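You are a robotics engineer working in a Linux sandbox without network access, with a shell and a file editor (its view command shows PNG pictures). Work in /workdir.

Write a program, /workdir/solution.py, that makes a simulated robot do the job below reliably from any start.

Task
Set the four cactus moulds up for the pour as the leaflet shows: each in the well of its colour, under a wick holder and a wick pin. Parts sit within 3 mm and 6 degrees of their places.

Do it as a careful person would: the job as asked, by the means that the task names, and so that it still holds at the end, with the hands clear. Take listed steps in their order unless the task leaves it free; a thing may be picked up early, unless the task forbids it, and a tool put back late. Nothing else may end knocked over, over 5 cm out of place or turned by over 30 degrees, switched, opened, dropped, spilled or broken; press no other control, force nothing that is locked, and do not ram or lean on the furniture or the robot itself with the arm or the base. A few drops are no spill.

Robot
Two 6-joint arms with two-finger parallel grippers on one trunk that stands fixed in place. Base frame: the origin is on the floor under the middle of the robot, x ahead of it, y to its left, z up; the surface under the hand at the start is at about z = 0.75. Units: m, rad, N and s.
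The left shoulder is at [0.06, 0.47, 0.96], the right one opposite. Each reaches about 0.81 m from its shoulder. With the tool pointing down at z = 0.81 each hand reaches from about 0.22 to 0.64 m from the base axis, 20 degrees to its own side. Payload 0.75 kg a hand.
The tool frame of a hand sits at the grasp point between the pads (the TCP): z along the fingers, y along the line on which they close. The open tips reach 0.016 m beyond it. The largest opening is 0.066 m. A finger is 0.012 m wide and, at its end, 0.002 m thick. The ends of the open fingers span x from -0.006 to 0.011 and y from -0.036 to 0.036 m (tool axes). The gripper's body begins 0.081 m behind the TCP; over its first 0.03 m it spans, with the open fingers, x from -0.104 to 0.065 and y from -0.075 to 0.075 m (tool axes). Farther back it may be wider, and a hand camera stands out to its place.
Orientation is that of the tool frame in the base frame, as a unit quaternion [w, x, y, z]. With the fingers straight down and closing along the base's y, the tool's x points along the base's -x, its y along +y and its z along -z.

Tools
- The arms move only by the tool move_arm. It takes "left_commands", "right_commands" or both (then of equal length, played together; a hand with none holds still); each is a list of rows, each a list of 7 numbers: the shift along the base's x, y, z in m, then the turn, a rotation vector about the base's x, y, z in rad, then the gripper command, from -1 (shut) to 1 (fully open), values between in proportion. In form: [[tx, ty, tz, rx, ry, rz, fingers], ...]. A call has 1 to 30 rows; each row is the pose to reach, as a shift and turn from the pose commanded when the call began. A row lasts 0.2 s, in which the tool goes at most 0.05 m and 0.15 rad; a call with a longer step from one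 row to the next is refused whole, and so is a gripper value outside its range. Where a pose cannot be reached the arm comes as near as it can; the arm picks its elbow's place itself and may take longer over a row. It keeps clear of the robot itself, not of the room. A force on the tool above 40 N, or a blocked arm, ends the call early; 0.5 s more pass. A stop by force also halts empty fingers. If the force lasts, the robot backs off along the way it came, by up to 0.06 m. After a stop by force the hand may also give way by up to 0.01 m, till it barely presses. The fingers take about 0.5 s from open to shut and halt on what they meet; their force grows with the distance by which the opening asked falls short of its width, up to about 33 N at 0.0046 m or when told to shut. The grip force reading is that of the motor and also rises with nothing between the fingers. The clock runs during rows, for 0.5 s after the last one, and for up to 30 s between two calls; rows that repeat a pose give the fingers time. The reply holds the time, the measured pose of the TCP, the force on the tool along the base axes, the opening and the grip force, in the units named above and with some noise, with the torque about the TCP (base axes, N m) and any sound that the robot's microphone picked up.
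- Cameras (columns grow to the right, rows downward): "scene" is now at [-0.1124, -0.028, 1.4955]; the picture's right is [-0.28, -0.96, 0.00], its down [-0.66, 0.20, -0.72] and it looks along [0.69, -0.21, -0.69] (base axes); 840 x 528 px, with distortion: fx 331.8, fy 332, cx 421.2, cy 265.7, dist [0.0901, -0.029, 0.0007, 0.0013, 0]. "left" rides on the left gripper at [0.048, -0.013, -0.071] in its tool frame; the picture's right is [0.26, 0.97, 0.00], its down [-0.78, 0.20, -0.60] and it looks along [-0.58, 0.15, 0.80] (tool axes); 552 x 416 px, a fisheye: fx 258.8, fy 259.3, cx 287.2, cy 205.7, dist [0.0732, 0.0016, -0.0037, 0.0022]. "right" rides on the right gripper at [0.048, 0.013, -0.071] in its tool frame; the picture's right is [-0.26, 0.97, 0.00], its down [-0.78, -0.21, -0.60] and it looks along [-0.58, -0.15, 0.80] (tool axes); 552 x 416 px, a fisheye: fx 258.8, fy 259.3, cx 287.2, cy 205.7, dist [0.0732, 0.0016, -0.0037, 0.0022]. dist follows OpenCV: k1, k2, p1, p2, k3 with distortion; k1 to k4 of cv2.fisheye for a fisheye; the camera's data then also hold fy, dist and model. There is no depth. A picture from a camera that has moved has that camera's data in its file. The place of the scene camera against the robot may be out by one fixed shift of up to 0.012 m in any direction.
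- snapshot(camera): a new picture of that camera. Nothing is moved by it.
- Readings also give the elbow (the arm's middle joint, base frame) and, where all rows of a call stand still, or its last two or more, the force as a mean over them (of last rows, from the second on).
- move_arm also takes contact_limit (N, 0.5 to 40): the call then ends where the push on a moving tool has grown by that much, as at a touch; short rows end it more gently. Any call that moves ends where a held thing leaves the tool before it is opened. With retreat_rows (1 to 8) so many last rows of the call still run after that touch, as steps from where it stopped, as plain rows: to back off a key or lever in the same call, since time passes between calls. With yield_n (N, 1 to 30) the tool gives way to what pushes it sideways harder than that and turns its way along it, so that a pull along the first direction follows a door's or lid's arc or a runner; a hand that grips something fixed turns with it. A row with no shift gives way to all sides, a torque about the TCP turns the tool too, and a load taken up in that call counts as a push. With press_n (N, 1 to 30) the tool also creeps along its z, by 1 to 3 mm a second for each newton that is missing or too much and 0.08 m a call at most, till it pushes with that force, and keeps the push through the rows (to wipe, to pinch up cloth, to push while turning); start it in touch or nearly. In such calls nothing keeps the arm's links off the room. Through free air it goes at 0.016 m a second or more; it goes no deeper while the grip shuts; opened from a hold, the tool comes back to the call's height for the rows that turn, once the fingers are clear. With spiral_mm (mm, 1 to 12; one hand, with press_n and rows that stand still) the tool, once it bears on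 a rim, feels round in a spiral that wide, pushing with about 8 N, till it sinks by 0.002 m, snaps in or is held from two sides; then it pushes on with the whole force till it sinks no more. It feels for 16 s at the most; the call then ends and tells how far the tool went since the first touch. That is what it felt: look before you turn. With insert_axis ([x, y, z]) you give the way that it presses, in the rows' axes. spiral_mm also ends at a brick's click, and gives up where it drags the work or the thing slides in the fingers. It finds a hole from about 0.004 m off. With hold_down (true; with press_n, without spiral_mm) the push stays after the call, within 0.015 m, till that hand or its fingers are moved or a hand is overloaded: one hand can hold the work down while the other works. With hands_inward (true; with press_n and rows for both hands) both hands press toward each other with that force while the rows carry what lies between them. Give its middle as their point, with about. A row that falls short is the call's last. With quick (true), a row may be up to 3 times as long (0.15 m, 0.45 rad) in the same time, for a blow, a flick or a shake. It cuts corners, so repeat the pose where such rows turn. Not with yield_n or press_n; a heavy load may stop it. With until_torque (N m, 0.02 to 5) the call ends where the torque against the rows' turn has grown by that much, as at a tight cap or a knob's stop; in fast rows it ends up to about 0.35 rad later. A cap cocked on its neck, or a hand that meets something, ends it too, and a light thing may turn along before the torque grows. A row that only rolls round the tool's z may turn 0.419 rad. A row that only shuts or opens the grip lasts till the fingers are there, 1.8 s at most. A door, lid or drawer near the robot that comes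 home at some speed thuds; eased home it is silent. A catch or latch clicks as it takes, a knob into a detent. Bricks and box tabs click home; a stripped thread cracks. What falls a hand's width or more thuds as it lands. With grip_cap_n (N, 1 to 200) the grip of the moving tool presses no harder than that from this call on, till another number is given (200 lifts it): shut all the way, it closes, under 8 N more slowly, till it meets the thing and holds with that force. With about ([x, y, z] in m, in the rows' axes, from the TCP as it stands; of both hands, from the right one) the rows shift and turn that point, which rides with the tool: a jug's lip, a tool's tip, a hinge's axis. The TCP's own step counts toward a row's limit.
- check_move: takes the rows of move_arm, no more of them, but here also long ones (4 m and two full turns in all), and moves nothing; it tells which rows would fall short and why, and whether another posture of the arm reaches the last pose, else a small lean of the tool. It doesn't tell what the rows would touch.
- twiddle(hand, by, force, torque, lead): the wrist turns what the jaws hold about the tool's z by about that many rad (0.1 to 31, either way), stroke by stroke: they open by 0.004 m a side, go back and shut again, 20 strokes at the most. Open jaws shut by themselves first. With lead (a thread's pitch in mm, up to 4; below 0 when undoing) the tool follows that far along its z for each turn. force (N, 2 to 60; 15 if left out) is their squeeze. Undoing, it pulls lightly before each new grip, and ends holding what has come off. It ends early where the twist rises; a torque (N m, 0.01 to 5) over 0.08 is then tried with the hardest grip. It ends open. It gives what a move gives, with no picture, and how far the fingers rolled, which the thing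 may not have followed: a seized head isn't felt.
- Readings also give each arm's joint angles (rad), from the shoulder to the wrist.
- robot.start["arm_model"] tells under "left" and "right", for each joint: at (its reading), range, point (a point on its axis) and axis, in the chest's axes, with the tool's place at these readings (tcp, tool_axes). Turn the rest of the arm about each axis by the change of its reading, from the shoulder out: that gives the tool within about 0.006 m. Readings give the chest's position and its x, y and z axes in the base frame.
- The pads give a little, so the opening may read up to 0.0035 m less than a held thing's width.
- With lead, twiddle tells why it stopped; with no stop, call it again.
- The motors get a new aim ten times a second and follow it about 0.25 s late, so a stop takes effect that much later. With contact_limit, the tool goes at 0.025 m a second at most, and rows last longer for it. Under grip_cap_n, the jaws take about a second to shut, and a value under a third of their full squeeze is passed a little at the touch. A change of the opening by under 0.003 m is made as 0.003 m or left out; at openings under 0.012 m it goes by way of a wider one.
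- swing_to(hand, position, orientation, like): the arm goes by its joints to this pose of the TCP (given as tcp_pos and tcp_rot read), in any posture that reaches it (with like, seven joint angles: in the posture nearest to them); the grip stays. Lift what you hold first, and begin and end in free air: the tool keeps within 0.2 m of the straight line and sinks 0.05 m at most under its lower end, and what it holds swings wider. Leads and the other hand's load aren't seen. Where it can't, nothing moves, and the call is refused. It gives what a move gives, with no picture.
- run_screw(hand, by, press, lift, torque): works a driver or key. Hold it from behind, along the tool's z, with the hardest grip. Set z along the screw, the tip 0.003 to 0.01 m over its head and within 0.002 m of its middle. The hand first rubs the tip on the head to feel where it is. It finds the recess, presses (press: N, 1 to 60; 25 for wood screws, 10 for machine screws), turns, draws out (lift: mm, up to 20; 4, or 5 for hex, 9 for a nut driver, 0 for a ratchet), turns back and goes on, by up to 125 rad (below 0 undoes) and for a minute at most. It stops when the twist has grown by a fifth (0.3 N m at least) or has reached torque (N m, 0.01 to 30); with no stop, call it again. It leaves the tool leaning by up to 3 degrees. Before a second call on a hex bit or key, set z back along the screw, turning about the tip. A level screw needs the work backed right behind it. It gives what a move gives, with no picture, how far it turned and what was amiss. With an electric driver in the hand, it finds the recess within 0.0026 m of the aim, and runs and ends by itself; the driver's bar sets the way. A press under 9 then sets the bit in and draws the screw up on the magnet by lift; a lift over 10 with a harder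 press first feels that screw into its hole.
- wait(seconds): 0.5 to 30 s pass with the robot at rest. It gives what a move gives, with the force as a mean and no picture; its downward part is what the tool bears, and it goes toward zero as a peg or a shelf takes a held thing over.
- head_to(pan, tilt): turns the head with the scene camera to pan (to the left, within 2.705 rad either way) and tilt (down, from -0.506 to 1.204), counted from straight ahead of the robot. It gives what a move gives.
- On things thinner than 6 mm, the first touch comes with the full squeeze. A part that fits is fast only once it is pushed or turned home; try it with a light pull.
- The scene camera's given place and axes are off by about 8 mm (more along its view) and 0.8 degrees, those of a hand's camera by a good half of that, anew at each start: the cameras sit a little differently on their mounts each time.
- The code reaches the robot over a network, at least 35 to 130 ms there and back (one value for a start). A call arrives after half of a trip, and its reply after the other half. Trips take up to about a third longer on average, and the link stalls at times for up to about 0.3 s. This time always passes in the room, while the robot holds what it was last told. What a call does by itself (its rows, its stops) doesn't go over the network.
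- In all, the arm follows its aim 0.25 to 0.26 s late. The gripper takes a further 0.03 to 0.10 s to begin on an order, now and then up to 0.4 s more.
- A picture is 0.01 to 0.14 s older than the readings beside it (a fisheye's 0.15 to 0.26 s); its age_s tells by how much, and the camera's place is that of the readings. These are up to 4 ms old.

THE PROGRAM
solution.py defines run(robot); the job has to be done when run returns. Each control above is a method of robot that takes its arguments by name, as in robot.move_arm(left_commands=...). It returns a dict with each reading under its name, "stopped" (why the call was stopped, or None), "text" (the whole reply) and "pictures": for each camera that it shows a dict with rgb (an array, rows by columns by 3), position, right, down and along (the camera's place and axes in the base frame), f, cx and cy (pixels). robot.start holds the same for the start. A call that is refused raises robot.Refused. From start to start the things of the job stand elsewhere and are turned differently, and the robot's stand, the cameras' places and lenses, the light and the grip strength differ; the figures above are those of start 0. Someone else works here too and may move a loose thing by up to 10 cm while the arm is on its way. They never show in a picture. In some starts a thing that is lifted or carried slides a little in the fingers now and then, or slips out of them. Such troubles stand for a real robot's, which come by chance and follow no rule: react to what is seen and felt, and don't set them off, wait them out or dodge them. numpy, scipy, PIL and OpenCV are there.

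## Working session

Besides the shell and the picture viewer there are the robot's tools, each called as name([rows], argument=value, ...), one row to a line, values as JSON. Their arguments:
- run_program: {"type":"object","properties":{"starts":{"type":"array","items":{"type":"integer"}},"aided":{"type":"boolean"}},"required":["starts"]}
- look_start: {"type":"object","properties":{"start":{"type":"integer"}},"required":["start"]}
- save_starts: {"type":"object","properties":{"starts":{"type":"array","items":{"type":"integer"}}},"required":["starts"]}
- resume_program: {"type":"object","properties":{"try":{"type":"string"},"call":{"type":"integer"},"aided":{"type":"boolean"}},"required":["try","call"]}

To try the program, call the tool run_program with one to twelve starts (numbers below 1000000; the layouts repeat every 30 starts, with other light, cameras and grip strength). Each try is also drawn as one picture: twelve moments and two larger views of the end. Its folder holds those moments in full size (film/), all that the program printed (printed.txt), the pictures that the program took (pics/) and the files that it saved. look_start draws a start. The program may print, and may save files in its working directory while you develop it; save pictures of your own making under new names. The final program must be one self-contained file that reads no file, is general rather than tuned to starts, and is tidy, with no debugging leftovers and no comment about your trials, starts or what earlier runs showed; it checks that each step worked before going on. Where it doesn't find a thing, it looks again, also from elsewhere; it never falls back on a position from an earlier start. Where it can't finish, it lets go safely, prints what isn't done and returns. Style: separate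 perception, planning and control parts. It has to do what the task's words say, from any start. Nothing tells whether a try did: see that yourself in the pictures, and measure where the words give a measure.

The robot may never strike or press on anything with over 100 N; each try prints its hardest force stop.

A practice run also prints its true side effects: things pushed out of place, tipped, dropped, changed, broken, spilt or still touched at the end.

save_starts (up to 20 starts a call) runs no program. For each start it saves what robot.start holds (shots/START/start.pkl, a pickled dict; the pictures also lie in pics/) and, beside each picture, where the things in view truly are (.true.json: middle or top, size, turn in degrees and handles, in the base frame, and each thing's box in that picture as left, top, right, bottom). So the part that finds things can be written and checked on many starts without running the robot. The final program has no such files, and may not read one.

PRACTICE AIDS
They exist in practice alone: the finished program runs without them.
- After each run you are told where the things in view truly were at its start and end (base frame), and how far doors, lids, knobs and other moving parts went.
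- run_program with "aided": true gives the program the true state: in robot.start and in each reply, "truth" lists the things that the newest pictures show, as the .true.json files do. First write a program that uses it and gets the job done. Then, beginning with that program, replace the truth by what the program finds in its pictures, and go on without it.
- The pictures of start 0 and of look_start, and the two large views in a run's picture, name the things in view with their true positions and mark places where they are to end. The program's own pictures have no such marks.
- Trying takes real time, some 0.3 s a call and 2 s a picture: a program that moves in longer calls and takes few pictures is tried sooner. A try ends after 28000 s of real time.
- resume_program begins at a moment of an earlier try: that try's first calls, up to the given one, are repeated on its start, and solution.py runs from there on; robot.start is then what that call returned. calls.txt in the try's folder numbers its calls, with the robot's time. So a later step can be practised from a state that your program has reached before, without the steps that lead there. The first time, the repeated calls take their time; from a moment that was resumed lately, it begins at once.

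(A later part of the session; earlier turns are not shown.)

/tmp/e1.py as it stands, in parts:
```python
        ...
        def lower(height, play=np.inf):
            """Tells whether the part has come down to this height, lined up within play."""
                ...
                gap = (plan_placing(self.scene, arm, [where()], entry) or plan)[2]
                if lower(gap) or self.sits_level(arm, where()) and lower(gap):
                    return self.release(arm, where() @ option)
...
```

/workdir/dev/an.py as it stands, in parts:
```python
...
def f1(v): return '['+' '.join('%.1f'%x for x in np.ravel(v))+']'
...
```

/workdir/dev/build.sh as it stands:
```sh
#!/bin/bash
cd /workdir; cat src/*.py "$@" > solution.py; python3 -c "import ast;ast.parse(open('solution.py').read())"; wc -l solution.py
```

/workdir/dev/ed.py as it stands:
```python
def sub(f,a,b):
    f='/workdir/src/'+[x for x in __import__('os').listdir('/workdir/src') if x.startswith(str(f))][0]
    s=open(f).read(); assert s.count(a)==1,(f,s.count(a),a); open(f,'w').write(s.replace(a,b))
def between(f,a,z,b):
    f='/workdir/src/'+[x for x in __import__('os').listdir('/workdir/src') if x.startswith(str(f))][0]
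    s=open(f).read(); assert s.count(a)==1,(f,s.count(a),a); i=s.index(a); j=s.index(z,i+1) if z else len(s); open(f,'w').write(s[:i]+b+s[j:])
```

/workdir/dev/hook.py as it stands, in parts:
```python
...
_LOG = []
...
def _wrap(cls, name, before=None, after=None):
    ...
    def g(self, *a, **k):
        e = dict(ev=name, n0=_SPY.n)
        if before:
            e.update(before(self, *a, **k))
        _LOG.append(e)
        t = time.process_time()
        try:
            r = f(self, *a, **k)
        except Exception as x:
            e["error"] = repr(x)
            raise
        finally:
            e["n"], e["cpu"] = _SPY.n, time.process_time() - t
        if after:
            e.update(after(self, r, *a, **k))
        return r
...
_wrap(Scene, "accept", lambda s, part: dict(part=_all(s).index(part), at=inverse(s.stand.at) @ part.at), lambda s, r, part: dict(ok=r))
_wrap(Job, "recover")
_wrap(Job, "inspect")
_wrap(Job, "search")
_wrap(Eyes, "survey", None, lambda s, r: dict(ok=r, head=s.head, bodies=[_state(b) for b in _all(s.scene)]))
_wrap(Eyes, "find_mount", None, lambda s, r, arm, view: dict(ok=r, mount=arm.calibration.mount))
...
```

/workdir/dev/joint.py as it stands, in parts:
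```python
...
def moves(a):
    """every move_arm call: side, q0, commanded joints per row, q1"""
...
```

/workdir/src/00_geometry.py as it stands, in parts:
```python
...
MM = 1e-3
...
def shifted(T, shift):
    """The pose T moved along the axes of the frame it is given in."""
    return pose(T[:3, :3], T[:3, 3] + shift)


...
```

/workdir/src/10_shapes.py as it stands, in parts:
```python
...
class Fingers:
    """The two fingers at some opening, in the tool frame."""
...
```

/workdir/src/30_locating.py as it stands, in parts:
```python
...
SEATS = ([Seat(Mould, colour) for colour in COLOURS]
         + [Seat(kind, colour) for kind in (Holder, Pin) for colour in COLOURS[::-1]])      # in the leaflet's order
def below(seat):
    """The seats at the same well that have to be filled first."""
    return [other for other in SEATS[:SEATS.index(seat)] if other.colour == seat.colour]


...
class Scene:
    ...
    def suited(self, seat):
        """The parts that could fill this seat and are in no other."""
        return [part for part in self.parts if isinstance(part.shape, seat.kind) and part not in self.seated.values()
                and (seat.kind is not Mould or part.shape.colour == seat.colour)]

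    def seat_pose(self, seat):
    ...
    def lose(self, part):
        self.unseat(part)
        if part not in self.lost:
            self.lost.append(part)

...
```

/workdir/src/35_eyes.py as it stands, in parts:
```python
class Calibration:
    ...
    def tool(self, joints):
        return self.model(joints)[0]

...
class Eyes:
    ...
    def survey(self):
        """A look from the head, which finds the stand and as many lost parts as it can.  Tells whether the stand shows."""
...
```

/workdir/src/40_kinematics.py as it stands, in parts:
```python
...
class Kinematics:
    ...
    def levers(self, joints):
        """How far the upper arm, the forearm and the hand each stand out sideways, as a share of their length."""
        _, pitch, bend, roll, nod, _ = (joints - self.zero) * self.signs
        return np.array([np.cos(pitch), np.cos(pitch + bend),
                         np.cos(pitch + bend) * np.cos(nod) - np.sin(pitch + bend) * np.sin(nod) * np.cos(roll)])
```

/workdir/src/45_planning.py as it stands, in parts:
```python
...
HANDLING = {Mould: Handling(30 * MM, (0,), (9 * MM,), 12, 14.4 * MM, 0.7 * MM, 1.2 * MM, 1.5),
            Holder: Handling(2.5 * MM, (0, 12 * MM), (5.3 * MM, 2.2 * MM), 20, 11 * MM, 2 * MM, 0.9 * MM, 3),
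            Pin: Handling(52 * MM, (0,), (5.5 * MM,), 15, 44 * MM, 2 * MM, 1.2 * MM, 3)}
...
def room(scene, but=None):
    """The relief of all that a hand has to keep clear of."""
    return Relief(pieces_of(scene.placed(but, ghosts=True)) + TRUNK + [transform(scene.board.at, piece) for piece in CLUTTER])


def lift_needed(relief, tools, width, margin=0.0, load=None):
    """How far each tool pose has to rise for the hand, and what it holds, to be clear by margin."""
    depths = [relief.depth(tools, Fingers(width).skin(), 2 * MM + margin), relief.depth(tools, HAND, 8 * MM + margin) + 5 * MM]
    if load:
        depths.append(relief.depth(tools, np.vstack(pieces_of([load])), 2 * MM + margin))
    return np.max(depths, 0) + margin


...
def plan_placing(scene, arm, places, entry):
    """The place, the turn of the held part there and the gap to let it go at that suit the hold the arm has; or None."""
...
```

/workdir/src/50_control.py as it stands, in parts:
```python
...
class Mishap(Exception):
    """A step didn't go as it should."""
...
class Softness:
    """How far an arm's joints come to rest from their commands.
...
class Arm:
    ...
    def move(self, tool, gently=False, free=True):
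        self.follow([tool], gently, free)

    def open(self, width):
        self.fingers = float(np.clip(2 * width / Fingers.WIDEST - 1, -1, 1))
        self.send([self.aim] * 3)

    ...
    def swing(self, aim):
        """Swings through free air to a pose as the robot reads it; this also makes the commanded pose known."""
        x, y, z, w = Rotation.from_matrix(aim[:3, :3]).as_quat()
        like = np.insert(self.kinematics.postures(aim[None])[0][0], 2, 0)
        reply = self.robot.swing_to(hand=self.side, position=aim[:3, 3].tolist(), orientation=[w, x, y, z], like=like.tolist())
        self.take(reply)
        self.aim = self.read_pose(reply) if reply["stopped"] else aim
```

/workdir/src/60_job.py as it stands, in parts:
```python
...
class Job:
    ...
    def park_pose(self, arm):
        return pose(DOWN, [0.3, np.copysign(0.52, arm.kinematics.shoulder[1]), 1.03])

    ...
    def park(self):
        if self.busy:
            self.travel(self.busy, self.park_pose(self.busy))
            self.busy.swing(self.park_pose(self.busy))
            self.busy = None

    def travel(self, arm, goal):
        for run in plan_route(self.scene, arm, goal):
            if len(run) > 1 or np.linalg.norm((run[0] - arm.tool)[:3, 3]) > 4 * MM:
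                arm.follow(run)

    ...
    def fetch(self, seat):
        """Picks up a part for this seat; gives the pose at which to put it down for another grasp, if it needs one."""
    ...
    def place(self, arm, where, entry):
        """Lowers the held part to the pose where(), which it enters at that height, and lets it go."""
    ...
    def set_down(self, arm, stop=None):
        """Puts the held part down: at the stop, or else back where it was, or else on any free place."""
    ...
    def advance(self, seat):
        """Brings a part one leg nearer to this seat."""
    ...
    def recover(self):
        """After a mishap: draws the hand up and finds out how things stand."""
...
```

```bash
cd /workdir && cat > /tmp/t.py <<'EOF'
exec(open('/workdir/dev/joint.py').read().split('\nif __name__')[0])
for run in ('016_start27','016_start28'):
    M=moves(run); prev=None
    for m in M:
        f=m['f']; dq=(m['q1']-m['q0'])*1e3
        if f and m['side']=='right' and m['n']>188 and m['n']<335 and dq[2]>3 and dq[4]<-3 and abs(dq[0])<15 and f['free']:
            sag=Softness.SAG@m['K'].levers(m['q1']); lag=(m['u'][-1]-m['q1']+sag)*1e3; lag0=(m['u'][0]-m['q0']+sag)*1e3
            print(m['n'],'g' if f['gently'] else ' ',len(m['u'])-1,'dq',f1(dq[[1,2,4]]),'lag0',f1(lag0[[1,2,4]]),'lag',f1(lag[[1,2,4]]),'q',f1(m['q1'][[1,2,4]]*10))
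EOF
python3 /tmp/t.py
```

```text
190   4 dq [35.1 13.8 -46.7] lag0 [-10.1 4.1 4.9] lag [13.6 3.8 2.2] q [3.5 19.0 7.7]
193   5 dq [61.7 10.6 -71.6] lag0 [12.6 -0.5 4.7] lag [15.0 2.2 2.7] q [4.2 19.1 7.0]
195 g 9 dq [37.5 8.6 -43.4] lag0 [15.3 2.0 2.7] lag [17.0 -0.4 2.3] q [4.5 19.2 6.6]
204 g 7 dq [5.7 24.7 -35.6] lag0 [13.5 -0.9 -1.6] lag [13.1 18.9 -12.9] q [9.1 8.3 13.3]
206 g 6 dq [0.7 18.1 -20.8] lag0 [13.1 18.9 -12.9] lag [12.3 15.7 -11.3] q [9.1 8.4 13.1]
210 g 6 dq [-8.4 33.4 -36.8] lag0 [-22.8 13.3 -13.7] lag [-11.9 12.6 -6.5] q [9.0 8.4 13.2]
212 g 6 dq [1.8 26.9 -25.0] lag0 [-12.0 12.6 -6.5] lag [21.1 -1.1 1.3] q [9.1 8.7 12.9]
218 g 5 dq [0.6 9.7 -17.3] lag0 [12.2 14.8 -12.9] lag [17.7 11.4 -8.1] q [9.1 8.5 13.0]
228   4 dq [16.5 5.7 -22.2] lag0 [-8.7 3.4 2.6] lag [13.6 8.3 -4.7] q [3.4 19.3 7.6]
231   5 dq [70.1 8.8 -71.1] lag0 [14.3 5.7 -0.4] lag [11.4 10.4 -5.7] q [4.1 19.4 6.8]
233 g 9 dq [37.3 10.4 -46.9] lag0 [11.7 10.2 -5.7] lag [14.2 4.4 -0.7] q [4.5 19.5 6.4]
244 g 6 dq [8.7 12.0 -13.9] lag0 [18.9 0.8 -1.1] lag [18.2 5.1 -1.6] q [6.9 12.9 10.8]
248 g 5 dq [1.4 13.1 -25.7] lag0 [-10.9 -14.1 7.1] lag [23.9 -5.6 6.1] q [6.7 12.9 10.8]
254 g 5 dq [-0.6 17.2 -33.6] lag0 [-11.7 -12.8 8.2] lag [23.0 -4.6 7.8] q [6.7 12.9 10.8]
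260 g 5 dq [0.5 13.9 -28.3] lag0 [-13.5 -8.0 1.7] lag [18.1 4.7 -0.8] q [6.8 12.9 10.9]
262 g 6 dq [16.1 8.7 -13.4] lag0 [18.2 4.6 -0.8] lag [16.5 1.9 -2.1] q [6.9 13.0 10.7]
266 g 5 dq [4.9 7.3 -24.9] lag0 [-12.1 -10.5 6.1] lag [16.1 7.7 -4.5] q [6.8 12.9 10.8]
268 g 6 dq [7.7 9.6 -18.7] lag0 [16.1 7.7 -4.5] lag [19.6 6.0 -0.9] q [6.8 13.0 10.7]
278   4 dq [18.9 13.6 -32.7] lag0 [-5.7 2.5 0.7] lag [15.5 0.6 1.1] q [3.3 19.5 7.5]
281   5 dq [64.8 7.0 -61.8] lag0 [14.0 -0.4 3.6] lag [13.0 5.9 -9.6] q [4.0 19.5 6.8]
292 g 8 dq [13.1 27.1 -49.3] lag0 [10.2 0.4 -3.7] lag [19.3 1.7 0.6] q [5.3 15.5 9.8]
294 g 6 dq [9.9 7.4 -17.2] lag0 [19.3 1.7 0.6] lag [18.3 3.9 -2.4] q [5.4 15.6 9.6]
298 g 6 dq [7.2 6.8 -26.6] lag0 [-11.7 -6.7 -1.8] lag [16.6 7.6 -3.4] q [5.3 15.5 9.7]
300 g 6 dq [10.1 10.4 -15.7] lag0 [16.6 7.5 -3.5] lag [17.4 4.4 -3.8] q [5.4 15.6 9.5]
312   5 dq [65.2 12.1 -71.2] lag0 [15.5 -4.6 3.9] lag [16.3 3.4 -2.6] q [4.0 19.6 6.7]
314 g 9 dq [42.1 3.5 -45.6] lag0 [16.7 3.2 -2.6] lag [16.1 2.8 0.1] q [4.4 19.6 6.3]
322 g 8 dq [22.9 15.4 -50.8] lag0 [13.5 -6.1 -2.6] lag [14.7 5.3 -1.4] q [4.2 17.5 8.7]
324 g 5 dq [7.2 12.6 -23.9] lag0 [14.8 5.2 -1.4] lag [17.3 0.6 3.5] q [4.3 17.6 8.5]
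193 g 7 dq [20.3 11.3 -30.8] lag0 [21.8 -12.2 5.1] lag [14.4 9.4 -7.0] q [7.8 11.2 11.7]
195 g 5 dq [2.1 12.9 -15.8] lag0 [14.4 9.4 -7.0] lag [17.0 6.0 -7.6] q [7.8 11.4 11.5]
208   5 dq [74.3 8.2 -77.8] lag0 [15.4 -2.2 -2.3] lag [4.1 10.7 -8.2] q [3.6 20.3 7.7]
210 g 8 dq [32.9 8.9 -52.9] lag0 [4.4 10.5 -8.2] lag [10.9 8.9 -5.6] q [3.9 20.4 7.2]
219 g 8 dq [21.6 15.6 -34.4] lag0 [20.7 -13.1 8.1] lag [15.7 4.3 -2.2] q [6.2 13.9 11.3]
221 g 5 dq [4.3 11.3 -15.6] lag0 [15.7 4.2 -2.2] lag [17.8 1.6 -5.4] q [6.3 14.0 11.2]
225 g 6 dq [7.0 6.3 -20.3] lag0 [-12.0 -6.0 4.5] lag [17.2 4.9 -4.5] q [6.2 13.9 11.3]
227 g 6 dq [11.3 6.2 -19.0] lag0 [17.3 4.8 -4.5] lag [15.8 7.7 -3.7] q [6.3 14.0 11.1]
231 g 6 dq [-0.7 25.7 -25.1] lag0 [-14.0 2.0 -7.7] lag [8.9 0.3 -6.1] q [6.1 14.0 11.3]
233 g 6 dq [6.4 7.5 -22.4] lag0 [8.9 0.3 -6.1] lag [22.1 -0.1 -0.4] q [6.2 14.1 11.0]
245   5 dq [70.7 9.1 -82.3] lag0 [-2.9 2.3 -4.7] lag [8.9 6.8 -2.0] q [3.5 20.5 7.6]
247 g 8 dq [32.0 9.2 -41.3] lag0 [9.2 6.6 -2.0] lag [16.3 5.6 -8.4] q [3.9 20.6 7.1]
259 g 8 dq [23.0 22.4 -46.2] lag0 [16.5 -6.1 3.7] lag [14.2 3.1 2.4] q [4.8 16.6 10.1]
261 g 5 dq [6.5 4.8 -11.3] lag0 [14.3 3.1 2.4] lag [16.7 4.3 -2.8] q [4.9 16.6 10.0]
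273   5 dq [63.8 8.3 -73.9] lag0 [8.8 -2.8 0.4] lag [7.3 12.7 -7.9] q [3.5 20.4 7.6]
275 g 9 dq [36.3 19.6 -55.9] lag0 [7.5 12.4 -7.9] lag [13.2 2.6 -2.4] q [3.9 20.6 7.1]
283 g 8 dq [24.2 14.5 -38.9] lag0 [10.1 -0.5 -2.8] lag [10.5 11.2 -8.8] q [3.6 18.5 9.5]
285 g 6 dq [9.0 11.5 -20.8] lag0 [10.5 11.1 -8.8] lag [13.3 7.5 -7.9] q [3.7 18.6 9.3]
295   20 dq [-472.6 586.5 -213.9] lag0 [-20.7 -7.8 5.1] lag [-10.4 7.3 -6.3] q [-2.2 23.7 9.0]
296   5 dq [75.5 60.6 -141.9] lag0 [-9.6 6.7 -6.2] lag [6.9 4.9 -4.6] q [-1.5 24.3 7.6]
299   5 dq [76.5 43.5 -130.3] lag0 [3.1 3.7 -1.9] lag [6.8 7.3 -6.1] q [-0.7 24.8 6.3]
301 g 9 dq [54.1 19.3 -71.3] lag0 [7.4 6.9 -6.1] lag [10.4 6.6 -10.7] q [-0.1 25.0 5.6]
308   6 dq [40.1 107.0 -143.5] lag0 [21.2 -10.7 4.6] lag [18.5 4.4 -0.7] q [6.6 11.4 12.1]
310 g 8 dq [14.3 21.4 -28.7] lag0 [18.7 4.4 -0.8] lag [14.5 9.1 -6.4] q [6.8 11.6 11.8]
312 g 5 dq [6.9 6.1 -17.5] lag0 [14.6 9.1 -6.4] lag [11.2 15.5 -9.3] q [6.8 11.6 11.6]
323   7 dq [149.9 113.9 -261.0] lag0 [-2.2 0.4 4.0] lag [7.3 5.9 -3.6] q [-2.0 24.9 7.8]
326   5 dq [86.1 46.8 -139.0] lag0 [3.9 4.6 -6.0] lag [3.9 5.0 -2.6] q [-1.1 25.4 6.4]
328 g 9 dq [57.9 14.6 -73.7] lag0 [4.6 4.6 -2.5] lag [3.7 10.8 -9.3] q [-0.5 25.5 5.7]
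```

```bash
cd /workdir && sed -i 's/if lower(gap) or self.sits_level(arm, where()) and lower(gap):/if lower(gap):/' /tmp/e1.py && cat >> /tmp/e1.py <<'EOF'
sub(60,"LEGS_PER_SEAT, INSPECTIONS, APPROACHES = 9, 5, 7","PREPARATIONS, LEGS_PER_SEAT, INSPECTIONS, APPROACHES = 3, 9, 5, 10")
between(60,"    def work(self):",None,'''    def attempt(self, step, *arguments):
        """Takes a step, after clearing up if the last one went wrong; tells whether it went well."""
        try:
            if self.upset and self.ready:
                self.recover()
            self.upset = False
            step(*arguments)
        except Exception as trouble:
            print(f"{step.__name__}: {trouble}")
            self.upset = True
        return not self.upset

    def next_seat(self, legs):
        return next((seat for seat in SEATS if seat not in self.scene.seated and legs[seat] < self.LEGS_PER_SEAT
                     and all(other in self.scene.seated for other in below(seat))), None)

    def work(self):
        """Fills the seats in their order, as far as it can, and inspects them; tells whether the inspection went well."""
        self.ready = any(self.attempt(self.prepare) for _ in range(self.PREPARATIONS))
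        legs = Counter()
        while self.ready and legs[None] < self.INSPECTIONS:
            seat = self.next_seat(legs)
            legs[seat] += 1
            if seat is not None:
                self.attempt(self.advance, seat)
            elif self.attempt(self.inspect) and self.next_seat(legs) is None:
                return True
        return False

    def finish(self, inspected):
        """Leaves the hands empty and clear, and tells what isn't done."""
        for step in (self.set_down, self.set_down, self.let_go):
            if self.load:
                self.attempt(step)
        if not any(self.attempt(self.park) for _ in range(2)):
            print("not done: the hands are not drawn back")
        for seat in SEATS:
            if seat not in self.scene.seated:
                print(f"not done: the {seat.kind.__name__.lower()} at the {seat.colour} well")
        if not inspected:
            print("not done: the last check of the wells")


def run(robot):
    job = Job(robot)
    job.finish(job.work())
''')
sub(60,'''        self.last = None            # the part that was handled last
''','''        self.last = None            # the part that was handled last
        self.ready = False          # whether the kit is found and the arms are calibrated
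        self.upset = False          # whether the last step went wrong
''')
between(60,"    def set_down(self, arm, stop=None):","        free = free_places",'''    def set_down(self, stop=None):
        """Puts the held part down: at the stop, or else back where it was, or else on any free place."""
        arm, load, scene = self.busy, self.load, self.scene
        if load is None:
            return
''')
sub(60,'''        raise Mishap("there is nowhere to put the part down")
''','''        raise Mishap("there is nowhere to put the part down")

    def let_go(self):
        """The last resort: lowers the held part to just over whatever lies under it, and opens the hand."""
        arm = self.busy
        if arm.load:
            lift = lift_needed(room(self.scene), arm.tool[None], arm.width, 2 * MM, arm.load)[0]
            arm.move(shifted(arm.tool, Z * min(lift, 0)), gently=True, free=False)
            self.scene.lose(arm.load.part)
            arm.load = None
            arm.open(Fingers.WIDEST)
''')
between(60,"    def advance(self, seat):","    def recover(self):",'''    def advance(self, seat):
        """Brings a part one leg nearer to this seat."""
        stop = None if self.load else self.fetch(seat)
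        arm, entry = self.busy, HANDLING[seat.kind].entry
        if arm.load:
            arm.load.tries += 1
            if (stop is None and arm.load.tries < 3 and arm.load.part in self.scene.suited(seat)
                    and plan_placing(self.scene, arm, [self.scene.seat_pose(seat)], entry)):
                self.place(arm, lambda: self.scene.seat_pose(seat), entry)
            else:
                self.set_down(stop)

''')
sub(60,'''        return next((arm.load for arm in self.arms if arm.load), None)''','''        return self.busy and self.busy.load''')
sub(60,'''        for other in self.arms:
            if other.dropped:
                other.load.part.at = other.load.origin
                scene.lose(other.load.part)
                other.load = None
        if arm:
''','''        if arm:
            if arm.dropped:
                arm.load.part.at = arm.load.origin
                scene.lose(arm.load.part)
                arm.load = None
''')
sub(60,'''        if sight is None or scene.stand in sight.absent or scene.lost and not self.load:
            self.park()
            self.eyes.survey()
''','''        if sight is None or scene.stand in sight.absent or scene.lost and not self.load:
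            self.park()
            self.eyes.survey()
''')
between(60,"    def park(self):","    def travel(",'''    def park(self):
        """Draws the busy arm back; with a part in its hand it remains the busy one."""
        if self.busy:
            self.travel(self.busy, self.park_pose(self.busy))
            self.busy.swing(self.park_pose(self.busy))
            self.busy = self.busy if self.load else None

''')
sub(60,'''        """Looks at every well from close by, with empty hands; a part that isn't seated after all is a mishap."""
''','''        """Looks at every well from close by, with empty hands; a part that isn't seated after all is a mishap."""
        self.set_down()
''')
sub(60,'''        for arm in self.arms:
            arm.swing(self.park_pose(arm))
        for pan''','''        for arm in self.arms:
            arm.swing(self.park_pose(arm))
        self.busy = None
        for pan''')
EOF
python3 /tmp/e1.py && python3 - <<'EOF'
s=open('/workdir/dev/hook.py').read()
s=s.replace('''            e["error"] = repr(x)
''','''            e["error"] = repr(x)
            if not isinstance(x, Mishap) and not hasattr(x, "noted"):
                x.noted = True
                _LOG.append(dict(ev="mishap", n=_SPY.n, text=traceback.format_exc()[-900:]))
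''').replace('_wrap(Job, "recover")','_wrap(Job, "recover")\n_wrap(Job, "prepare")\n_wrap(Job, "set_down")\n_wrap(Job, "park")')
open('/workdir/dev/hook.py','w').write(s)
EOF
dev/build.sh dev/hook.py
```

```text
1989 solution.py
```

run_program(starts=[0,1,3,4,6,10], aided=true)

```text
start 0: the program ran to its end; ended at 735 s after 457 calls; force stops 0; side effects: none; picture: runs/017_start0/film.png
truly, at the start (base frame, m): pink cactus mould middle [0.415, 0.235, 0.779], turned -90.0 degrees; three-hole wick holder middle [0.415, -0.28, 0.773], turned -90.0 degrees; wick pin middle [0.285, -0.24, 0.792], turned -90.0 degrees; blue cactus mould middle [0.315, 0.235, 0.779], turned -90.0 degrees; three-hole wick holder middle [0.415, -0.32, 0.773], turned -90.0 degrees; wick pin middle [0.285, -0.29, 0.792], turned -90.0 degrees; yellow cactus mould middle [0.415, 0.147, 0.779], turned -90.0 degrees; three-hole wick holder middle [0.415, -0.36, 0.773], turned -90.0 degrees; wick pin middle [0.285, -0.34, 0.792], turned -90.0 degrees; purple cactus mould middle [0.315, 0.147, 0.779], turned -90.0 degrees; three-hole wick holder middle [0.415, -0.4, 0.773], turned -90.0 degrees; wick pin middle [0.285, -0.39, 0.792], turned -90.0 degrees; cactus mould board middle [0.355, -0.07, 0.778], turned -90.0 degrees; mould stand middle [0.415, -0.07, 0.789], turned -90.0 degrees; seven-cup succulent mould middle [0.561, -0.113, 0.836], turned -80.0 degrees; kitchen scale tare button middle [0.539, 0.02, 0.769], slid to -0.0 (shut 0.0, open 0.002)
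truly, at the end (base frame, m): pink cactus mould middle [0.415, 0.05, 0.787], turned -90.0 degrees; three-hole wick holder middle [0.415, 0.049, 0.81], turned -90.0 degrees; wick pin middle [0.414, 0.049, 0.799], turned -91.0 degrees; blue cactus mould middle [0.415, -0.031, 0.787], turned -90.0 degrees; three-hole wick holder middle [0.415, -0.031, 0.81], turned -90.0 degrees; wick pin middle [0.414, -0.031, 0.799], turned -90.0 degrees; yellow cactus mould middle [0.414, -0.111, 0.787], turned -90.0 degrees; three-hole wick holder middle [0.415, -0.111, 0.81], turned -90.0 degrees; wick pin middle [0.414, -0.111, 0.799], turned -91.0 degrees; purple cactus mould middle [0.414, -0.191, 0.787], turned -180.0 degrees; three-hole wick holder middle [0.415, -0.19, 0.81], turned -90.0 degrees; wick pin middle [0.415, -0.19, 0.799], turned -91.0 degrees; small flower mould middle [0.534, -0.583, 0.756], turned -65.0 degrees; cactus mould middle [0.537, -0.638, 0.769], turned -90.0 degrees; flat daisy mould middle [0.573, -0.511, 0.755], turned -77.0 degrees; ink pad middle [0.6, 0.495, 0.758], turned -90.0 degrees
truly, parts that move: kitchen scale tare button slides from 0 (shut) to 2 (open) mm: -0 at the start, -0 to -0 on the way, -0 at the end; tool case lid turns from 0 (shut) to 100 (open) degrees: -0 at the start, -0 to -0 on the way, -0 at the end
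g: a part isn't where it was
g: the left camera doesn't show the kit where it should be
calls 457 cpu 49 mishaps [71, 146]

start 1: the program ran to its end; ended at 914 s after 602 calls; force stops 0; side effects: none; picture: runs/017_start1/film.png
truly, at the start (base frame, m): pink cactus mould middle [0.465, 0.235, 0.779], turned -90.0 degrees; three-hole wick holder middle [0.465, -0.28, 0.773], turned -90.0 degrees; wick pin middle [0.335, -0.24, 0.792], turned -90.0 degrees; blue cactus mould middle [0.365, 0.235, 0.779], turned -90.0 degrees; three-hole wick holder middle [0.465, -0.32, 0.773], turned -90.0 degrees; wick pin middle [0.335, -0.29, 0.792], turned -90.0 degrees; yellow cactus mould middle [0.465, 0.147, 0.779], turned -90.0 degrees; three-hole wick holder middle [0.465, -0.36, 0.773], turned -90.0 degrees; wick pin middle [0.335, -0.34, 0.792], turned -90.0 degrees; purple cactus mould middle [0.365, 0.147, 0.779], turned -90.0 degrees; three-hole wick holder middle [0.465, -0.4, 0.773], turned -90.0 degrees; wick pin middle [0.335, -0.39, 0.792], turned -90.0 degrees; cactus mould board middle [0.405, -0.07, 0.778], turned -90.0 degrees; mould stand middle [0.465, -0.07, 0.789], turned -90.0 degrees; seven-cup succulent mould middle [0.611, -0.113, 0.836], turned -80.0 degrees; kitchen scale tare button middle [0.589, 0.02, 0.769], slid to -0.0 (shut 0.0, open 0.002)
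truly, at the end (base frame, m): pink cactus mould middle [0.466, 0.049, 0.787], turned -91.0 degrees; three-hole wick holder middle [0.465, 0.05, 0.81], turned 90.0 degrees; wick pin middle [0.465, 0.049, 0.799], turned -89.0 degrees; blue cactus mould middle [0.466, -0.029, 0.787], turned 157.0 degrees; three-hole wick holder middle [0.465, -0.031, 0.81], turned -90.0 degrees; wick pin middle [0.466, -0.03, 0.799], turned -85.0 degrees; yellow cactus mould middle [0.465, -0.11, 0.787], turned -90.0 degrees; three-hole wick holder middle [0.465, -0.11, 0.81], turned -90.0 degrees; wick pin middle [0.399, -0.275, 0.766], turned -47.0 degrees; purple cactus mould middle [0.466, -0.19, 0.787], turned 180.0 degrees; three-hole wick holder middle [0.465, -0.191, 0.81], turned -90.0 degrees; wick pin middle [0.465, -0.191, 0.799], turned -93.0 degrees; small flower mould middle [0.584, -0.583, 0.756], turned -65.0 degrees; cactus mould middle [0.587, -0.638, 0.769], turned -90.0 degrees; flat daisy mould middle [0.623, -0.511, 0.755], turned -77.0 degrees; ink pad middle [0.65, 0.495, 0.758], turned -90.0 degrees
truly, parts that move: kitchen scale tare button slides from 0 (shut) to 2 (open) mm: -0 at the start, -0 to -0 on the way, -0 at the end; tool case lid turns from 0 (shut) to 100 (open) degrees: -0 at the start, -0 to -0 on the way, -0 at the end
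g: a part isn't where it was
g: no part for it can be found and grasped
g: no part for it can be found and grasped
g: no part for it can be found and grasped
g: no part for it can be found and grasped
g: no part for it can be found and grasped
g: no part for it can be found and grasped
g: no part for it can be found and grasped
g: no part for it can be found and grasped
g: the right arm stopped: stopped in row 8 (right hand): the held thing left the tool; the commanded pose is now the measured one
not done: the holder at the yellow well
not done: the pin at the yellow well
calls 602 cpu 57 mishaps [487, 492, 496, 500, 504, 508, 512, 516, 520, 559]

start 3: the program ran to its end; ended at 633 s after 415 calls; force stops 0; side effects: none; picture: runs/017_start3/film.png
truly, at the start (base frame, m): pink cactus mould middle [0.415, 0.185, 0.779], turned -90.0 degrees; three-hole wick holder middle [0.415, -0.33, 0.773], turned -90.0 degrees; wick pin middle [0.285, -0.29, 0.792], turned -90.0 degrees; blue cactus mould middle [0.315, 0.185, 0.779], turned -90.0 degrees; three-hole wick holder middle [0.415, -0.37, 0.773], turned -90.0 degrees; wick pin middle [0.285, -0.34, 0.792], turned -90.0 degrees; yellow cactus mould middle [0.415, 0.097, 0.779], turned -90.0 degrees; three-hole wick holder middle [0.415, -0.41, 0.773], turned -90.0 degrees; wick pin middle [0.285, -0.39, 0.792], turned -90.0 degrees; purple cactus mould middle [0.315, 0.097, 0.779], turned -90.0 degrees; three-hole wick holder middle [0.415, -0.45, 0.773], turned -90.0 degrees; wick pin middle [0.285, -0.44, 0.792], turned -90.0 degrees; mould stand middle [0.415, -0.12, 0.789], turned -90.0 degrees; cactus mould board middle [0.355, -0.12, 0.778], turned -90.0 degrees; seven-cup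 succulent mould middle [0.561, -0.163, 0.836], turned -80.0 degrees; kitchen scale tare button middle [0.539, -0.03, 0.769], slid to -0.0 (shut 0.0, open 0.002)
truly, at the end (base frame, m): pink cactus mould middle [0.415, 0.0, 0.787], turned -90.0 degrees; three-hole wick holder middle [0.415, 0.001, 0.81], turned -90.0 degrees; wick pin middle [0.415, 0.0, 0.799], turned -92.0 degrees; blue cactus mould middle [0.415, -0.08, 0.787], turned 45.0 degrees; three-hole wick holder middle [0.415, -0.08, 0.81], turned -90.0 degrees; wick pin middle [0.414, -0.08, 0.799], turned -91.0 degrees; yellow cactus mould middle [0.415, -0.161, 0.787], turned 157.0 degrees; three-hole wick holder middle [0.415, -0.16, 0.81], turned -90.0 degrees; wick pin middle [0.415, -0.16, 0.799], turned -93.0 degrees; purple cactus mould middle [0.416, -0.24, 0.787], turned -90.0 degrees; three-hole wick holder middle [0.415, -0.24, 0.81], turned -90.0 degrees; wick pin middle [0.415, -0.24, 0.799], turned -90.0 degrees; small flower mould middle [0.535, -0.633, 0.756], turned -65.0 degrees; flat daisy mould middle [0.573, -0.561, 0.755], turned -77.0 degrees; cactus mould middle [0.538, -0.688, 0.769], turned -90.0 degrees; ink pad middle [0.6, 0.445, 0.758], turned -90.0 degrees
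truly, parts that move: kitchen scale tare button slides from 0 (shut) to 2 (open) mm: -0 at the start, -0 to -0 on the way, -0 at the end; tool case lid turns from 0 (shut) to 100 (open) degrees: -0 at the start, -0 to -0 on the way, -0 at the end
calls 415 cpu 35 mishaps []

start 4: the program ran to its end; ended at 695 s after 459 calls; force stops 0; side effects: none; picture: runs/017_start4/film.png
truly, at the start (base frame, m): pink cactus mould middle [0.515, 0.085, 0.779], turned -90.0 degrees; three-hole wick holder middle [0.515, -0.43, 0.773], turned -90.0 degrees; wick pin middle [0.385, -0.39, 0.792], turned -90.0 degrees; blue cactus mould middle [0.415, 0.085, 0.779], turned -90.0 degrees; three-hole wick holder middle [0.515, -0.47, 0.773], turned -90.0 degrees; wick pin middle [0.385, -0.44, 0.792], turned -90.0 degrees; yellow cactus mould middle [0.515, -0.003, 0.779], turned -90.0 degrees; three-hole wick holder middle [0.515, -0.51, 0.773], turned -90.0 degrees; wick pin middle [0.385, -0.49, 0.792], turned -90.0 degrees; purple cactus mould middle [0.415, -0.003, 0.779], turned -90.0 degrees; three-hole wick holder middle [0.515, -0.55, 0.773], turned -90.0 degrees; wick pin middle [0.385, -0.54, 0.792], turned -90.0 degrees; cactus mould board middle [0.455, -0.22, 0.778], turned -90.0 degrees; mould stand middle [0.515, -0.22, 0.789], turned -90.0 degrees; kitchen scale tare button middle [0.639, -0.13, 0.769], slid to -0.0 (shut 0.0, open 0.002); seven-cup succulent mould middle [0.661, -0.263, 0.836], turned -80.0 degrees
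truly, at the end (base frame, m): pink cactus mould middle [0.515, -0.1, 0.787], turned -90.0 degrees; three-hole wick holder middle [0.515, -0.101, 0.81], turned -90.0 degrees; wick pin middle [0.515, -0.1, 0.799], turned -90.0 degrees; blue cactus mould middle [0.516, -0.18, 0.787], turned -135.0 degrees; three-hole wick holder middle [0.514, -0.18, 0.81], turned -90.0 degrees; wick pin middle [0.515, -0.18, 0.799], turned -91.0 degrees; yellow cactus mould middle [0.516, -0.26, 0.787], turned -158.0 degrees; three-hole wick holder middle [0.515, -0.26, 0.81], turned -90.0 degrees; wick pin middle [0.515, -0.26, 0.799], turned -92.0 degrees; purple cactus mould middle [0.516, -0.34, 0.787], turned -90.0 degrees; three-hole wick holder middle [0.515, -0.34, 0.81], turned -90.0 degrees; wick pin middle [0.515, -0.34, 0.799], turned -91.0 degrees; cactus mould board middle [0.455, -0.22, 0.778], turned -90.0 degrees; mould stand middle [0.515, -0.22, 0.789], turned -90.0 degrees
truly, parts that move: kitchen scale tare button slides from 0 (shut) to 2 (open) mm: -0 at the start, -0 to -0 on the way, -0 at the end; tool case lid turns from 0 (shut) to 100 (open) degrees: -0 at the start, -0 to -0 on the way, -0 at the end
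calls 459 cpu 39 mishaps []

start 6: the program ran to its end; ended at 716 s after 412 calls; force stops 0; side effects: none; picture: runs/017_start6/film.png
truly, at the start (base frame, m): pink cactus mould middle [0.515, 0.185, 0.779], turned -90.0 degrees; three-hole wick holder middle [0.515, -0.33, 0.773], turned -90.0 degrees; wick pin middle [0.385, -0.29, 0.792], turned -90.0 degrees; blue cactus mould middle [0.415, 0.185, 0.779], turned -90.0 degrees; three-hole wick holder middle [0.515, -0.37, 0.773], turned -90.0 degrees; wick pin middle [0.385, -0.34, 0.792], turned -90.0 degrees; yellow cactus mould middle [0.515, 0.097, 0.779], turned -90.0 degrees; three-hole wick holder middle [0.515, -0.41, 0.773], turned -90.0 degrees; wick pin middle [0.385, -0.39, 0.792], turned -90.0 degrees; purple cactus mould middle [0.415, 0.097, 0.779], turned -90.0 degrees; three-hole wick holder middle [0.515, -0.45, 0.773], turned -90.0 degrees; wick pin middle [0.385, -0.44, 0.792], turned -90.0 degrees; cactus mould board middle [0.455, -0.12, 0.778], turned -90.0 degrees; mould stand middle [0.515, -0.12, 0.789], turned -90.0 degrees; kitchen scale tare button middle [0.639, -0.03, 0.769], slid to -0.0 (shut 0.0, open 0.002); seven-cup succulent mould middle [0.661, -0.163, 0.836], turned -80.0 degrees
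truly, at the end (base frame, m): pink cactus mould middle [0.515, 0.185, 0.779], turned -90.0 degrees; three-hole wick holder middle [0.515, -0.246, 0.81], turned -89.0 degrees; wick pin middle [0.515, -0.247, 0.799], turned -88.0 degrees; blue cactus mould middle [0.415, 0.185, 0.779], turned -90.0 degrees; three-hole wick holder middle [0.515, -0.37, 0.773], turned -90.0 degrees; wick pin middle [0.385, -0.34, 0.792], turned -90.0 degrees; yellow cactus mould middle [0.377, -0.006, 0.779], turned -90.0 degrees; three-hole wick holder middle [0.515, -0.41, 0.773], turned -90.0 degrees; wick pin middle [0.385, -0.39, 0.792], turned -90.0 degrees; purple cactus mould middle [0.515, -0.245, 0.787], turned -89.0 degrees; three-hole wick holder middle [0.515, -0.45, 0.773], turned -90.0 degrees; wick pin middle [0.385, -0.44, 0.792], turned -90.0 degrees; small flower mould middle [0.635, -0.633, 0.756], turned -65.0 degrees
truly, parts that move: kitchen scale tare button slides from 0 (shut) to 2 (open) mm: -0 at the start, -0 to -0 on the way, -0 at the end; tool case lid turns from 0 (shut) to 100 (open) degrees: -0 at the start, -0 to -0 on the way, -0 at the end
g: the left camera doesn't show the kit where it should be
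g: a part isn't where it was
g: a part isn't where it was
g: no part for it can be found and grasped
g: no part for it can be found and grasped
g: no part for it can be found and grasped
g: no part for it can be found and grasped
g: no part for it can be found and grasped
g: no part for it can be found and grasped
g: a part isn't where it was
g: a part isn't where it was
g: the left camera doesn't show the kit where it should be
g: the left camera doesn't show the kit where it should be
g: the left camera doesn't show the kit where it should be
g: the left camera doesn't show the kit where it should be
g: the left camera doesn't show the kit where it should be
g: the left camera doesn't show the kit where it should be
g: the left camera doesn't show the kit where it should be
g: a part isn't where it was
g: the left camera doesn't show the kit where it should be
g: the left camera doesn't show the kit where it should be
g: the left camera doesn't show the kit where it should be
g: the left camera doesn't show the kit where it should be
g: the left camera doesn't show the kit where it should be
g: the left camera doesn't show the kit where it should be
g: the left camera doesn't show the kit where it should be
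g: a part isn't where it was
not done: the mould at the yellow well
not done: the mould at the blue well
not done: the mould at the pink well
not done: the holder at the pink well
not done: the holder at the blue well
not done: the holder at the yellow well
not done: the pin at the pink well
not done: the pin at the blue well
not done: the pin at the yellow well
calls 412 cpu 67 mishaps [76, 83, 120, 129, 130, 131, 132, 133, 134, 138, 145, 157, 168, 179, 190, 201, 212, 223, 255, 266, 277, 288, 299, 310, 321, 332, 353]

start 10: the program ran to its end; ended at 810 s after 510 calls; force stops 0; side effects: none; picture: runs/017_start10/film.png
truly, at the start (base frame, m): pink cactus mould middle [0.465, 0.185, 0.779], turned -90.0 degrees; three-hole wick holder middle [0.465, -0.33, 0.773], turned -90.0 degrees; wick pin middle [0.335, -0.29, 0.792], turned -90.0 degrees; blue cactus mould middle [0.365, 0.185, 0.779], turned -90.0 degrees; three-hole wick holder middle [0.465, -0.37, 0.773], turned -90.0 degrees; wick pin middle [0.335, -0.34, 0.792], turned -90.0 degrees; yellow cactus mould middle [0.465, 0.097, 0.779], turned -90.0 degrees; three-hole wick holder middle [0.465, -0.41, 0.773], turned -90.0 degrees; wick pin middle [0.335, -0.39, 0.792], turned -90.0 degrees; purple cactus mould middle [0.365, 0.097, 0.779], turned -90.0 degrees; three-hole wick holder middle [0.465, -0.45, 0.773], turned -90.0 degrees; wick pin middle [0.335, -0.44, 0.792], turned -90.0 degrees; cactus mould board middle [0.405, -0.12, 0.778], turned -90.0 degrees; brown mailer box middle [0.602, 0.3, 0.763], turned -88.0 degrees; mould stand middle [0.465, -0.12, 0.789], turned -90.0 degrees; round candle glass middle [0.61, 0.16, 0.773], turned -90.0 degrees
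truly, at the end (base frame, m): pink cactus mould middle [0.465, 0.0, 0.787], turned -90.0 degrees; three-hole wick holder middle [0.465, 0.001, 0.81], turned -90.0 degrees; wick pin middle [0.465, 0.0, 0.799], turned -87.0 degrees; blue cactus mould middle [0.465, -0.081, 0.787], turned -90.0 degrees; three-hole wick holder middle [0.465, -0.081, 0.81], turned -90.0 degrees; wick pin middle [0.464, -0.081, 0.799], turned -89.0 degrees; yellow cactus mould middle [0.464, -0.16, 0.787], turned -90.0 degrees; three-hole wick holder middle [0.465, -0.161, 0.81], turned -90.0 degrees; wick pin middle [0.465, -0.161, 0.799], turned -91.0 degrees; purple cactus mould middle [0.465, -0.24, 0.787], turned -157.0 degrees; three-hole wick holder middle [0.465, -0.24, 0.81], turned -90.0 degrees; wick pin middle [0.465, -0.24, 0.799], turned -89.0 degrees; small flower mould middle [0.584, -0.633, 0.756], turned -65.0 degrees; cactus mould middle [0.587, -0.688, 0.769], turned -90.0 degrees; flat daisy mould middle [0.623, -0.561, 0.755], turned -77.0 degrees; ink pad middle [0.65, 0.445, 0.758], turned -90.0 degrees
truly, parts that move: kitchen scale tare button slides from 0 (shut) to 2 (open) mm: -0 at the start, -0 to -0 on the way, -0 at the end; tool case lid turns from 0 (shut) to 100 (open) degrees: -0 at the start, -0 to -0 on the way, -0 at the end
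g: a part isn't where it was
calls 510 cpu 44 mishaps [366]
```

```bash
cd /workdir && python3 dev/an.py show 017_start6 0 150 | cut -c1-170 | grep -v ' mv . g\? * F\? \[' | head -120
```

```text
1 swing_to None
2 swing_to None
3 head_to None
3 # survey True
6 mount True [42.9 8.5 -72.3]
6 look [-3.7 -67.1 1.9] 2.1° board:95 stand:90 
8 swing_to None
10 mount True [51.7 -17.0 -70.0]
10 LOOK FAILED
12 mount True [51.7 -17.0 -70.0]
12 LOOK FAILED
14 mount True [51.6 -16.9 -70.0]
14 LOOK FAILED
16 mount True [51.7 -17.1 -70.0]
16 LOOK FAILED
18 mount True [51.7 -17.0 -70.0]
18 look [-1.2 7.4 -2.0] 7.0° board:66 stand:64 Mye:19 H0:35 H1:13 H2:8 H3:48 
===== ('Mould', 'purple')
21 swing_to None
--- pick Mpu right [418.4 29.9 759.0] lean 26
26 look [-11.9 -2.8 -5.0] 0.9° board:87 stand:83 
28 look [-0.1 -0.4 -0.2] 0.2° board:80 stand:80 
30 look [0.1 0.0 -0.1] 0.1° board:75 stand:52 
33 look [0.1 0.0 0.1] 0.2° board:50 stand:41 
36 look [-0.3 -0.2 0.1] 0.0° board:65 stand:54 
39 look [-0.0 0.0 -0.1] 0.1° board:55 stand:50 
40 shut w 46.2 f 9.4
41 look [-0.1 0.1 0.3] 0.1° board:75 stand:46 load:85 dload [0.0 -0.7 0.1 -0.9 -0.2 1.3] E[-1.2 -0.9 1.1] t0
43 look [-0.2 0.2 0.2] 0.3° board:66 stand:88 load:85 dload [-0.4 0.4 -0.4 -0.9 -0.0 -1.7] E[-0.6 -0.6 0.4] t0
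--- place [0.0 -120.0 8.0]
47 look [0.7 -1.0 0.9] 0.3° board:95 stand:77 load:82 dload [-0.0 0.0 0.0 -0.0 -0.0 -0.0] togoal [0.1 -1.5 37.8] tilt 0.3 E[-0.0 -0.5 -0.2] t0
49 look [0.1 -0.1 -0.4] 0.1° board:100 stand:81 load:82 dload [0.0 0.0 0.0 0.0 0.0 -0.0] togoal [0.2 -0.9 23.3] tilt 0.2 E[-0.9 0.1 0.3] t0
51 look [0.3 0.0 0.2] 0.1° board:100 stand:77 load:82 dload [-0.0 -0.0 0.0 0.0 0.0 -0.0] togoal [-0.7 -0.9 16.6] tilt 0.3 E[-0.6 0.2 0.6] t0
53 look [-0.2 0.0 0.1] 0.0° board:100 stand:73 load:89 dload [0.0 -0.0 -0.0 -0.0 -0.0 0.0] togoal [0.6 0.1 9.5] tilt 0.2 E[-0.5 0.1 0.5] t0
55 look [0.1 -0.2 0.0] 0.1° board:94 stand:72 load:87 dload [-0.1 7.3 0.1 -1.9 0.0 2.0] togoal [1.4 0.7 2.5] tilt 7.4 E[0.5 -0.1 -0.7] t7
57 look [0.3 -0.2 -0.0] 0.1° board:100 stand:82 load:82 dload [-0.0 0.2 0.0 -0.0 0.0 -0.0] togoal [2.1 0.8 29.3] tilt 7.4 E[1.2 -0.0 -0.8] t7
59 look [0.4 0.1 -0.0] 0.1° board:100 stand:78 load:83 dload [0.0 0.1 0.0 -0.0 0.0 0.0] togoal [0.3 0.3 22.8] tilt 0.1 E[1.3 0.3 -0.2] t0
61 look [-0.0 -0.0 0.1] 0.0° board:100 stand:75 load:79 dload [0.0 0.0 0.0 0.0 -0.0 0.0] togoal [0.7 -0.6 17.5] tilt 0.2 E[0.6 0.4 -0.5] t0
63 look [0.1 -0.2 0.1] 0.0° board:100 stand:81 load:86 dload [0.0 -0.0 0.0 -0.0 -0.0 0.0] togoal [0.8 0.3 9.4] tilt 0.3 E[0.7 0.4 -0.6] t0
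65 look [-0.1 -0.1 0.1] 0.1° board:90 stand:78 load:86 dload [0.0 0.0 0.0 -0.0 -0.0 -0.0] togoal [-0.4 0.6 1.2] tilt 0.1 E[0.6 0.6 -0.8] t0
68 look [0.0 -0.0 -0.3] 0.1° board:96 stand:86 
68 accept Mpu True [-0.9 -119.8 8.6] tilt 0.2
===== ('Mould', 'yellow')
71 swing_to None
--- pick Mye left [517.9 27.2 759.0] lean 22
75 LOOK FAILED
76 LOOK FAILED
76 MISHAP the left camera doesn't show the kit where it should be
76 # recover 
78 swing_to None
80 look [2.0 5.3 2.8] 0.6° board:53 stand:67 Mye:15 
===== ('Mould', 'yellow')
--- pick Mye left [517.9 27.2 759.0] lean 22
83 look [0.2 0.3 0.0] 0.1° board:59 stand:82 Mye:16 
83 MISHAP a part isn't where it was
83 # recover 
85 swing_to None
87 look [0.3 0.1 -0.2] 0.2° board:53 stand:85 
87 find Mye False False
91 swing_to None
91 # survey True
92 find Mye False False
===== ('Mould', 'yellow')
92 # search 
94 look [2.3 2.1 0.2] 0.4° board:41 stand:70 
94 find Mye False False
96 look [-0.7 0.7 0.0] 0.4° board:45 stand:79 
96 find Mye False False
98 look [-0.5 0.9 0.5] 0.2° board:39 stand:70 Mbl:0 
98 find Mye False False
100 look [-0.3 0.1 -0.1] 0.3° board:70 stand:66 Mpu:7 Mbl:0 
100 find Mye False False
102 look [0.9 0.4 0.2] 0.2° board:14 stand:50 Mbl:0 
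102 find Mye False False
104 swing_to None
106 look [-0.1 3.4 0.5] 0.4° board:92 stand:92 Mpu:29 
106 find Mye False False
108 swing_to None
110 look [-0.6 1.5 -0.5] 0.2° board:43 stand:65 Mbl:0 
110 find Mye False False
112 swing_to None
114 look [-0.1 1.6 0.0] 0.4° board:78 stand:82 
114 find Mye True [518.2 28.0 759.0][0.0 0.0 10.0]
116 swing_to None
--- pick Mye left [518.2 28.0 759.0] lean 22
120 look [-0.2 -1.9 0.4] 0.2° board:56 stand:82 Mye:14 
120 MISHAP a part isn't where it was
120 # recover 
122 swing_to None
124 look [0.2 -0.3 -0.3] 0.1° board:62 stand:85 
124 find Mye False False
128 swing_to None
128 # survey True
129 find Mye True [510.9 -224.0 760.1][-2.0 1.8 9.6]
===== ('Mould', 'yellow')
129 MISHAP no part for it can be found and grasped
129 # recover 
129 # survey True
===== ('Mould', 'yellow')
130 MISHAP no part for it can be found and grasped
130 # recover 
130 # survey True
===== ('Mould', 'yellow')
131 MISHAP no part for it can be found and grasped
131 # recover 
131 # survey True
===== ('Mould', 'yellow')
132 MISHAP no part for it can be found and grasped
132 # recover 
132 # survey True
===== ('Mould', 'yellow')
133 MISHAP no part for it can be found and grasped
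133 # recover 
133 # survey True
===== ('Mould', 'yellow')
134 MISHAP no part for it can be found and grasped
134 # recover 
134 # survey True
===== ('Mould', 'blue')
--- pick Mbl left [418.6 116.6 759.0] lean 15
```

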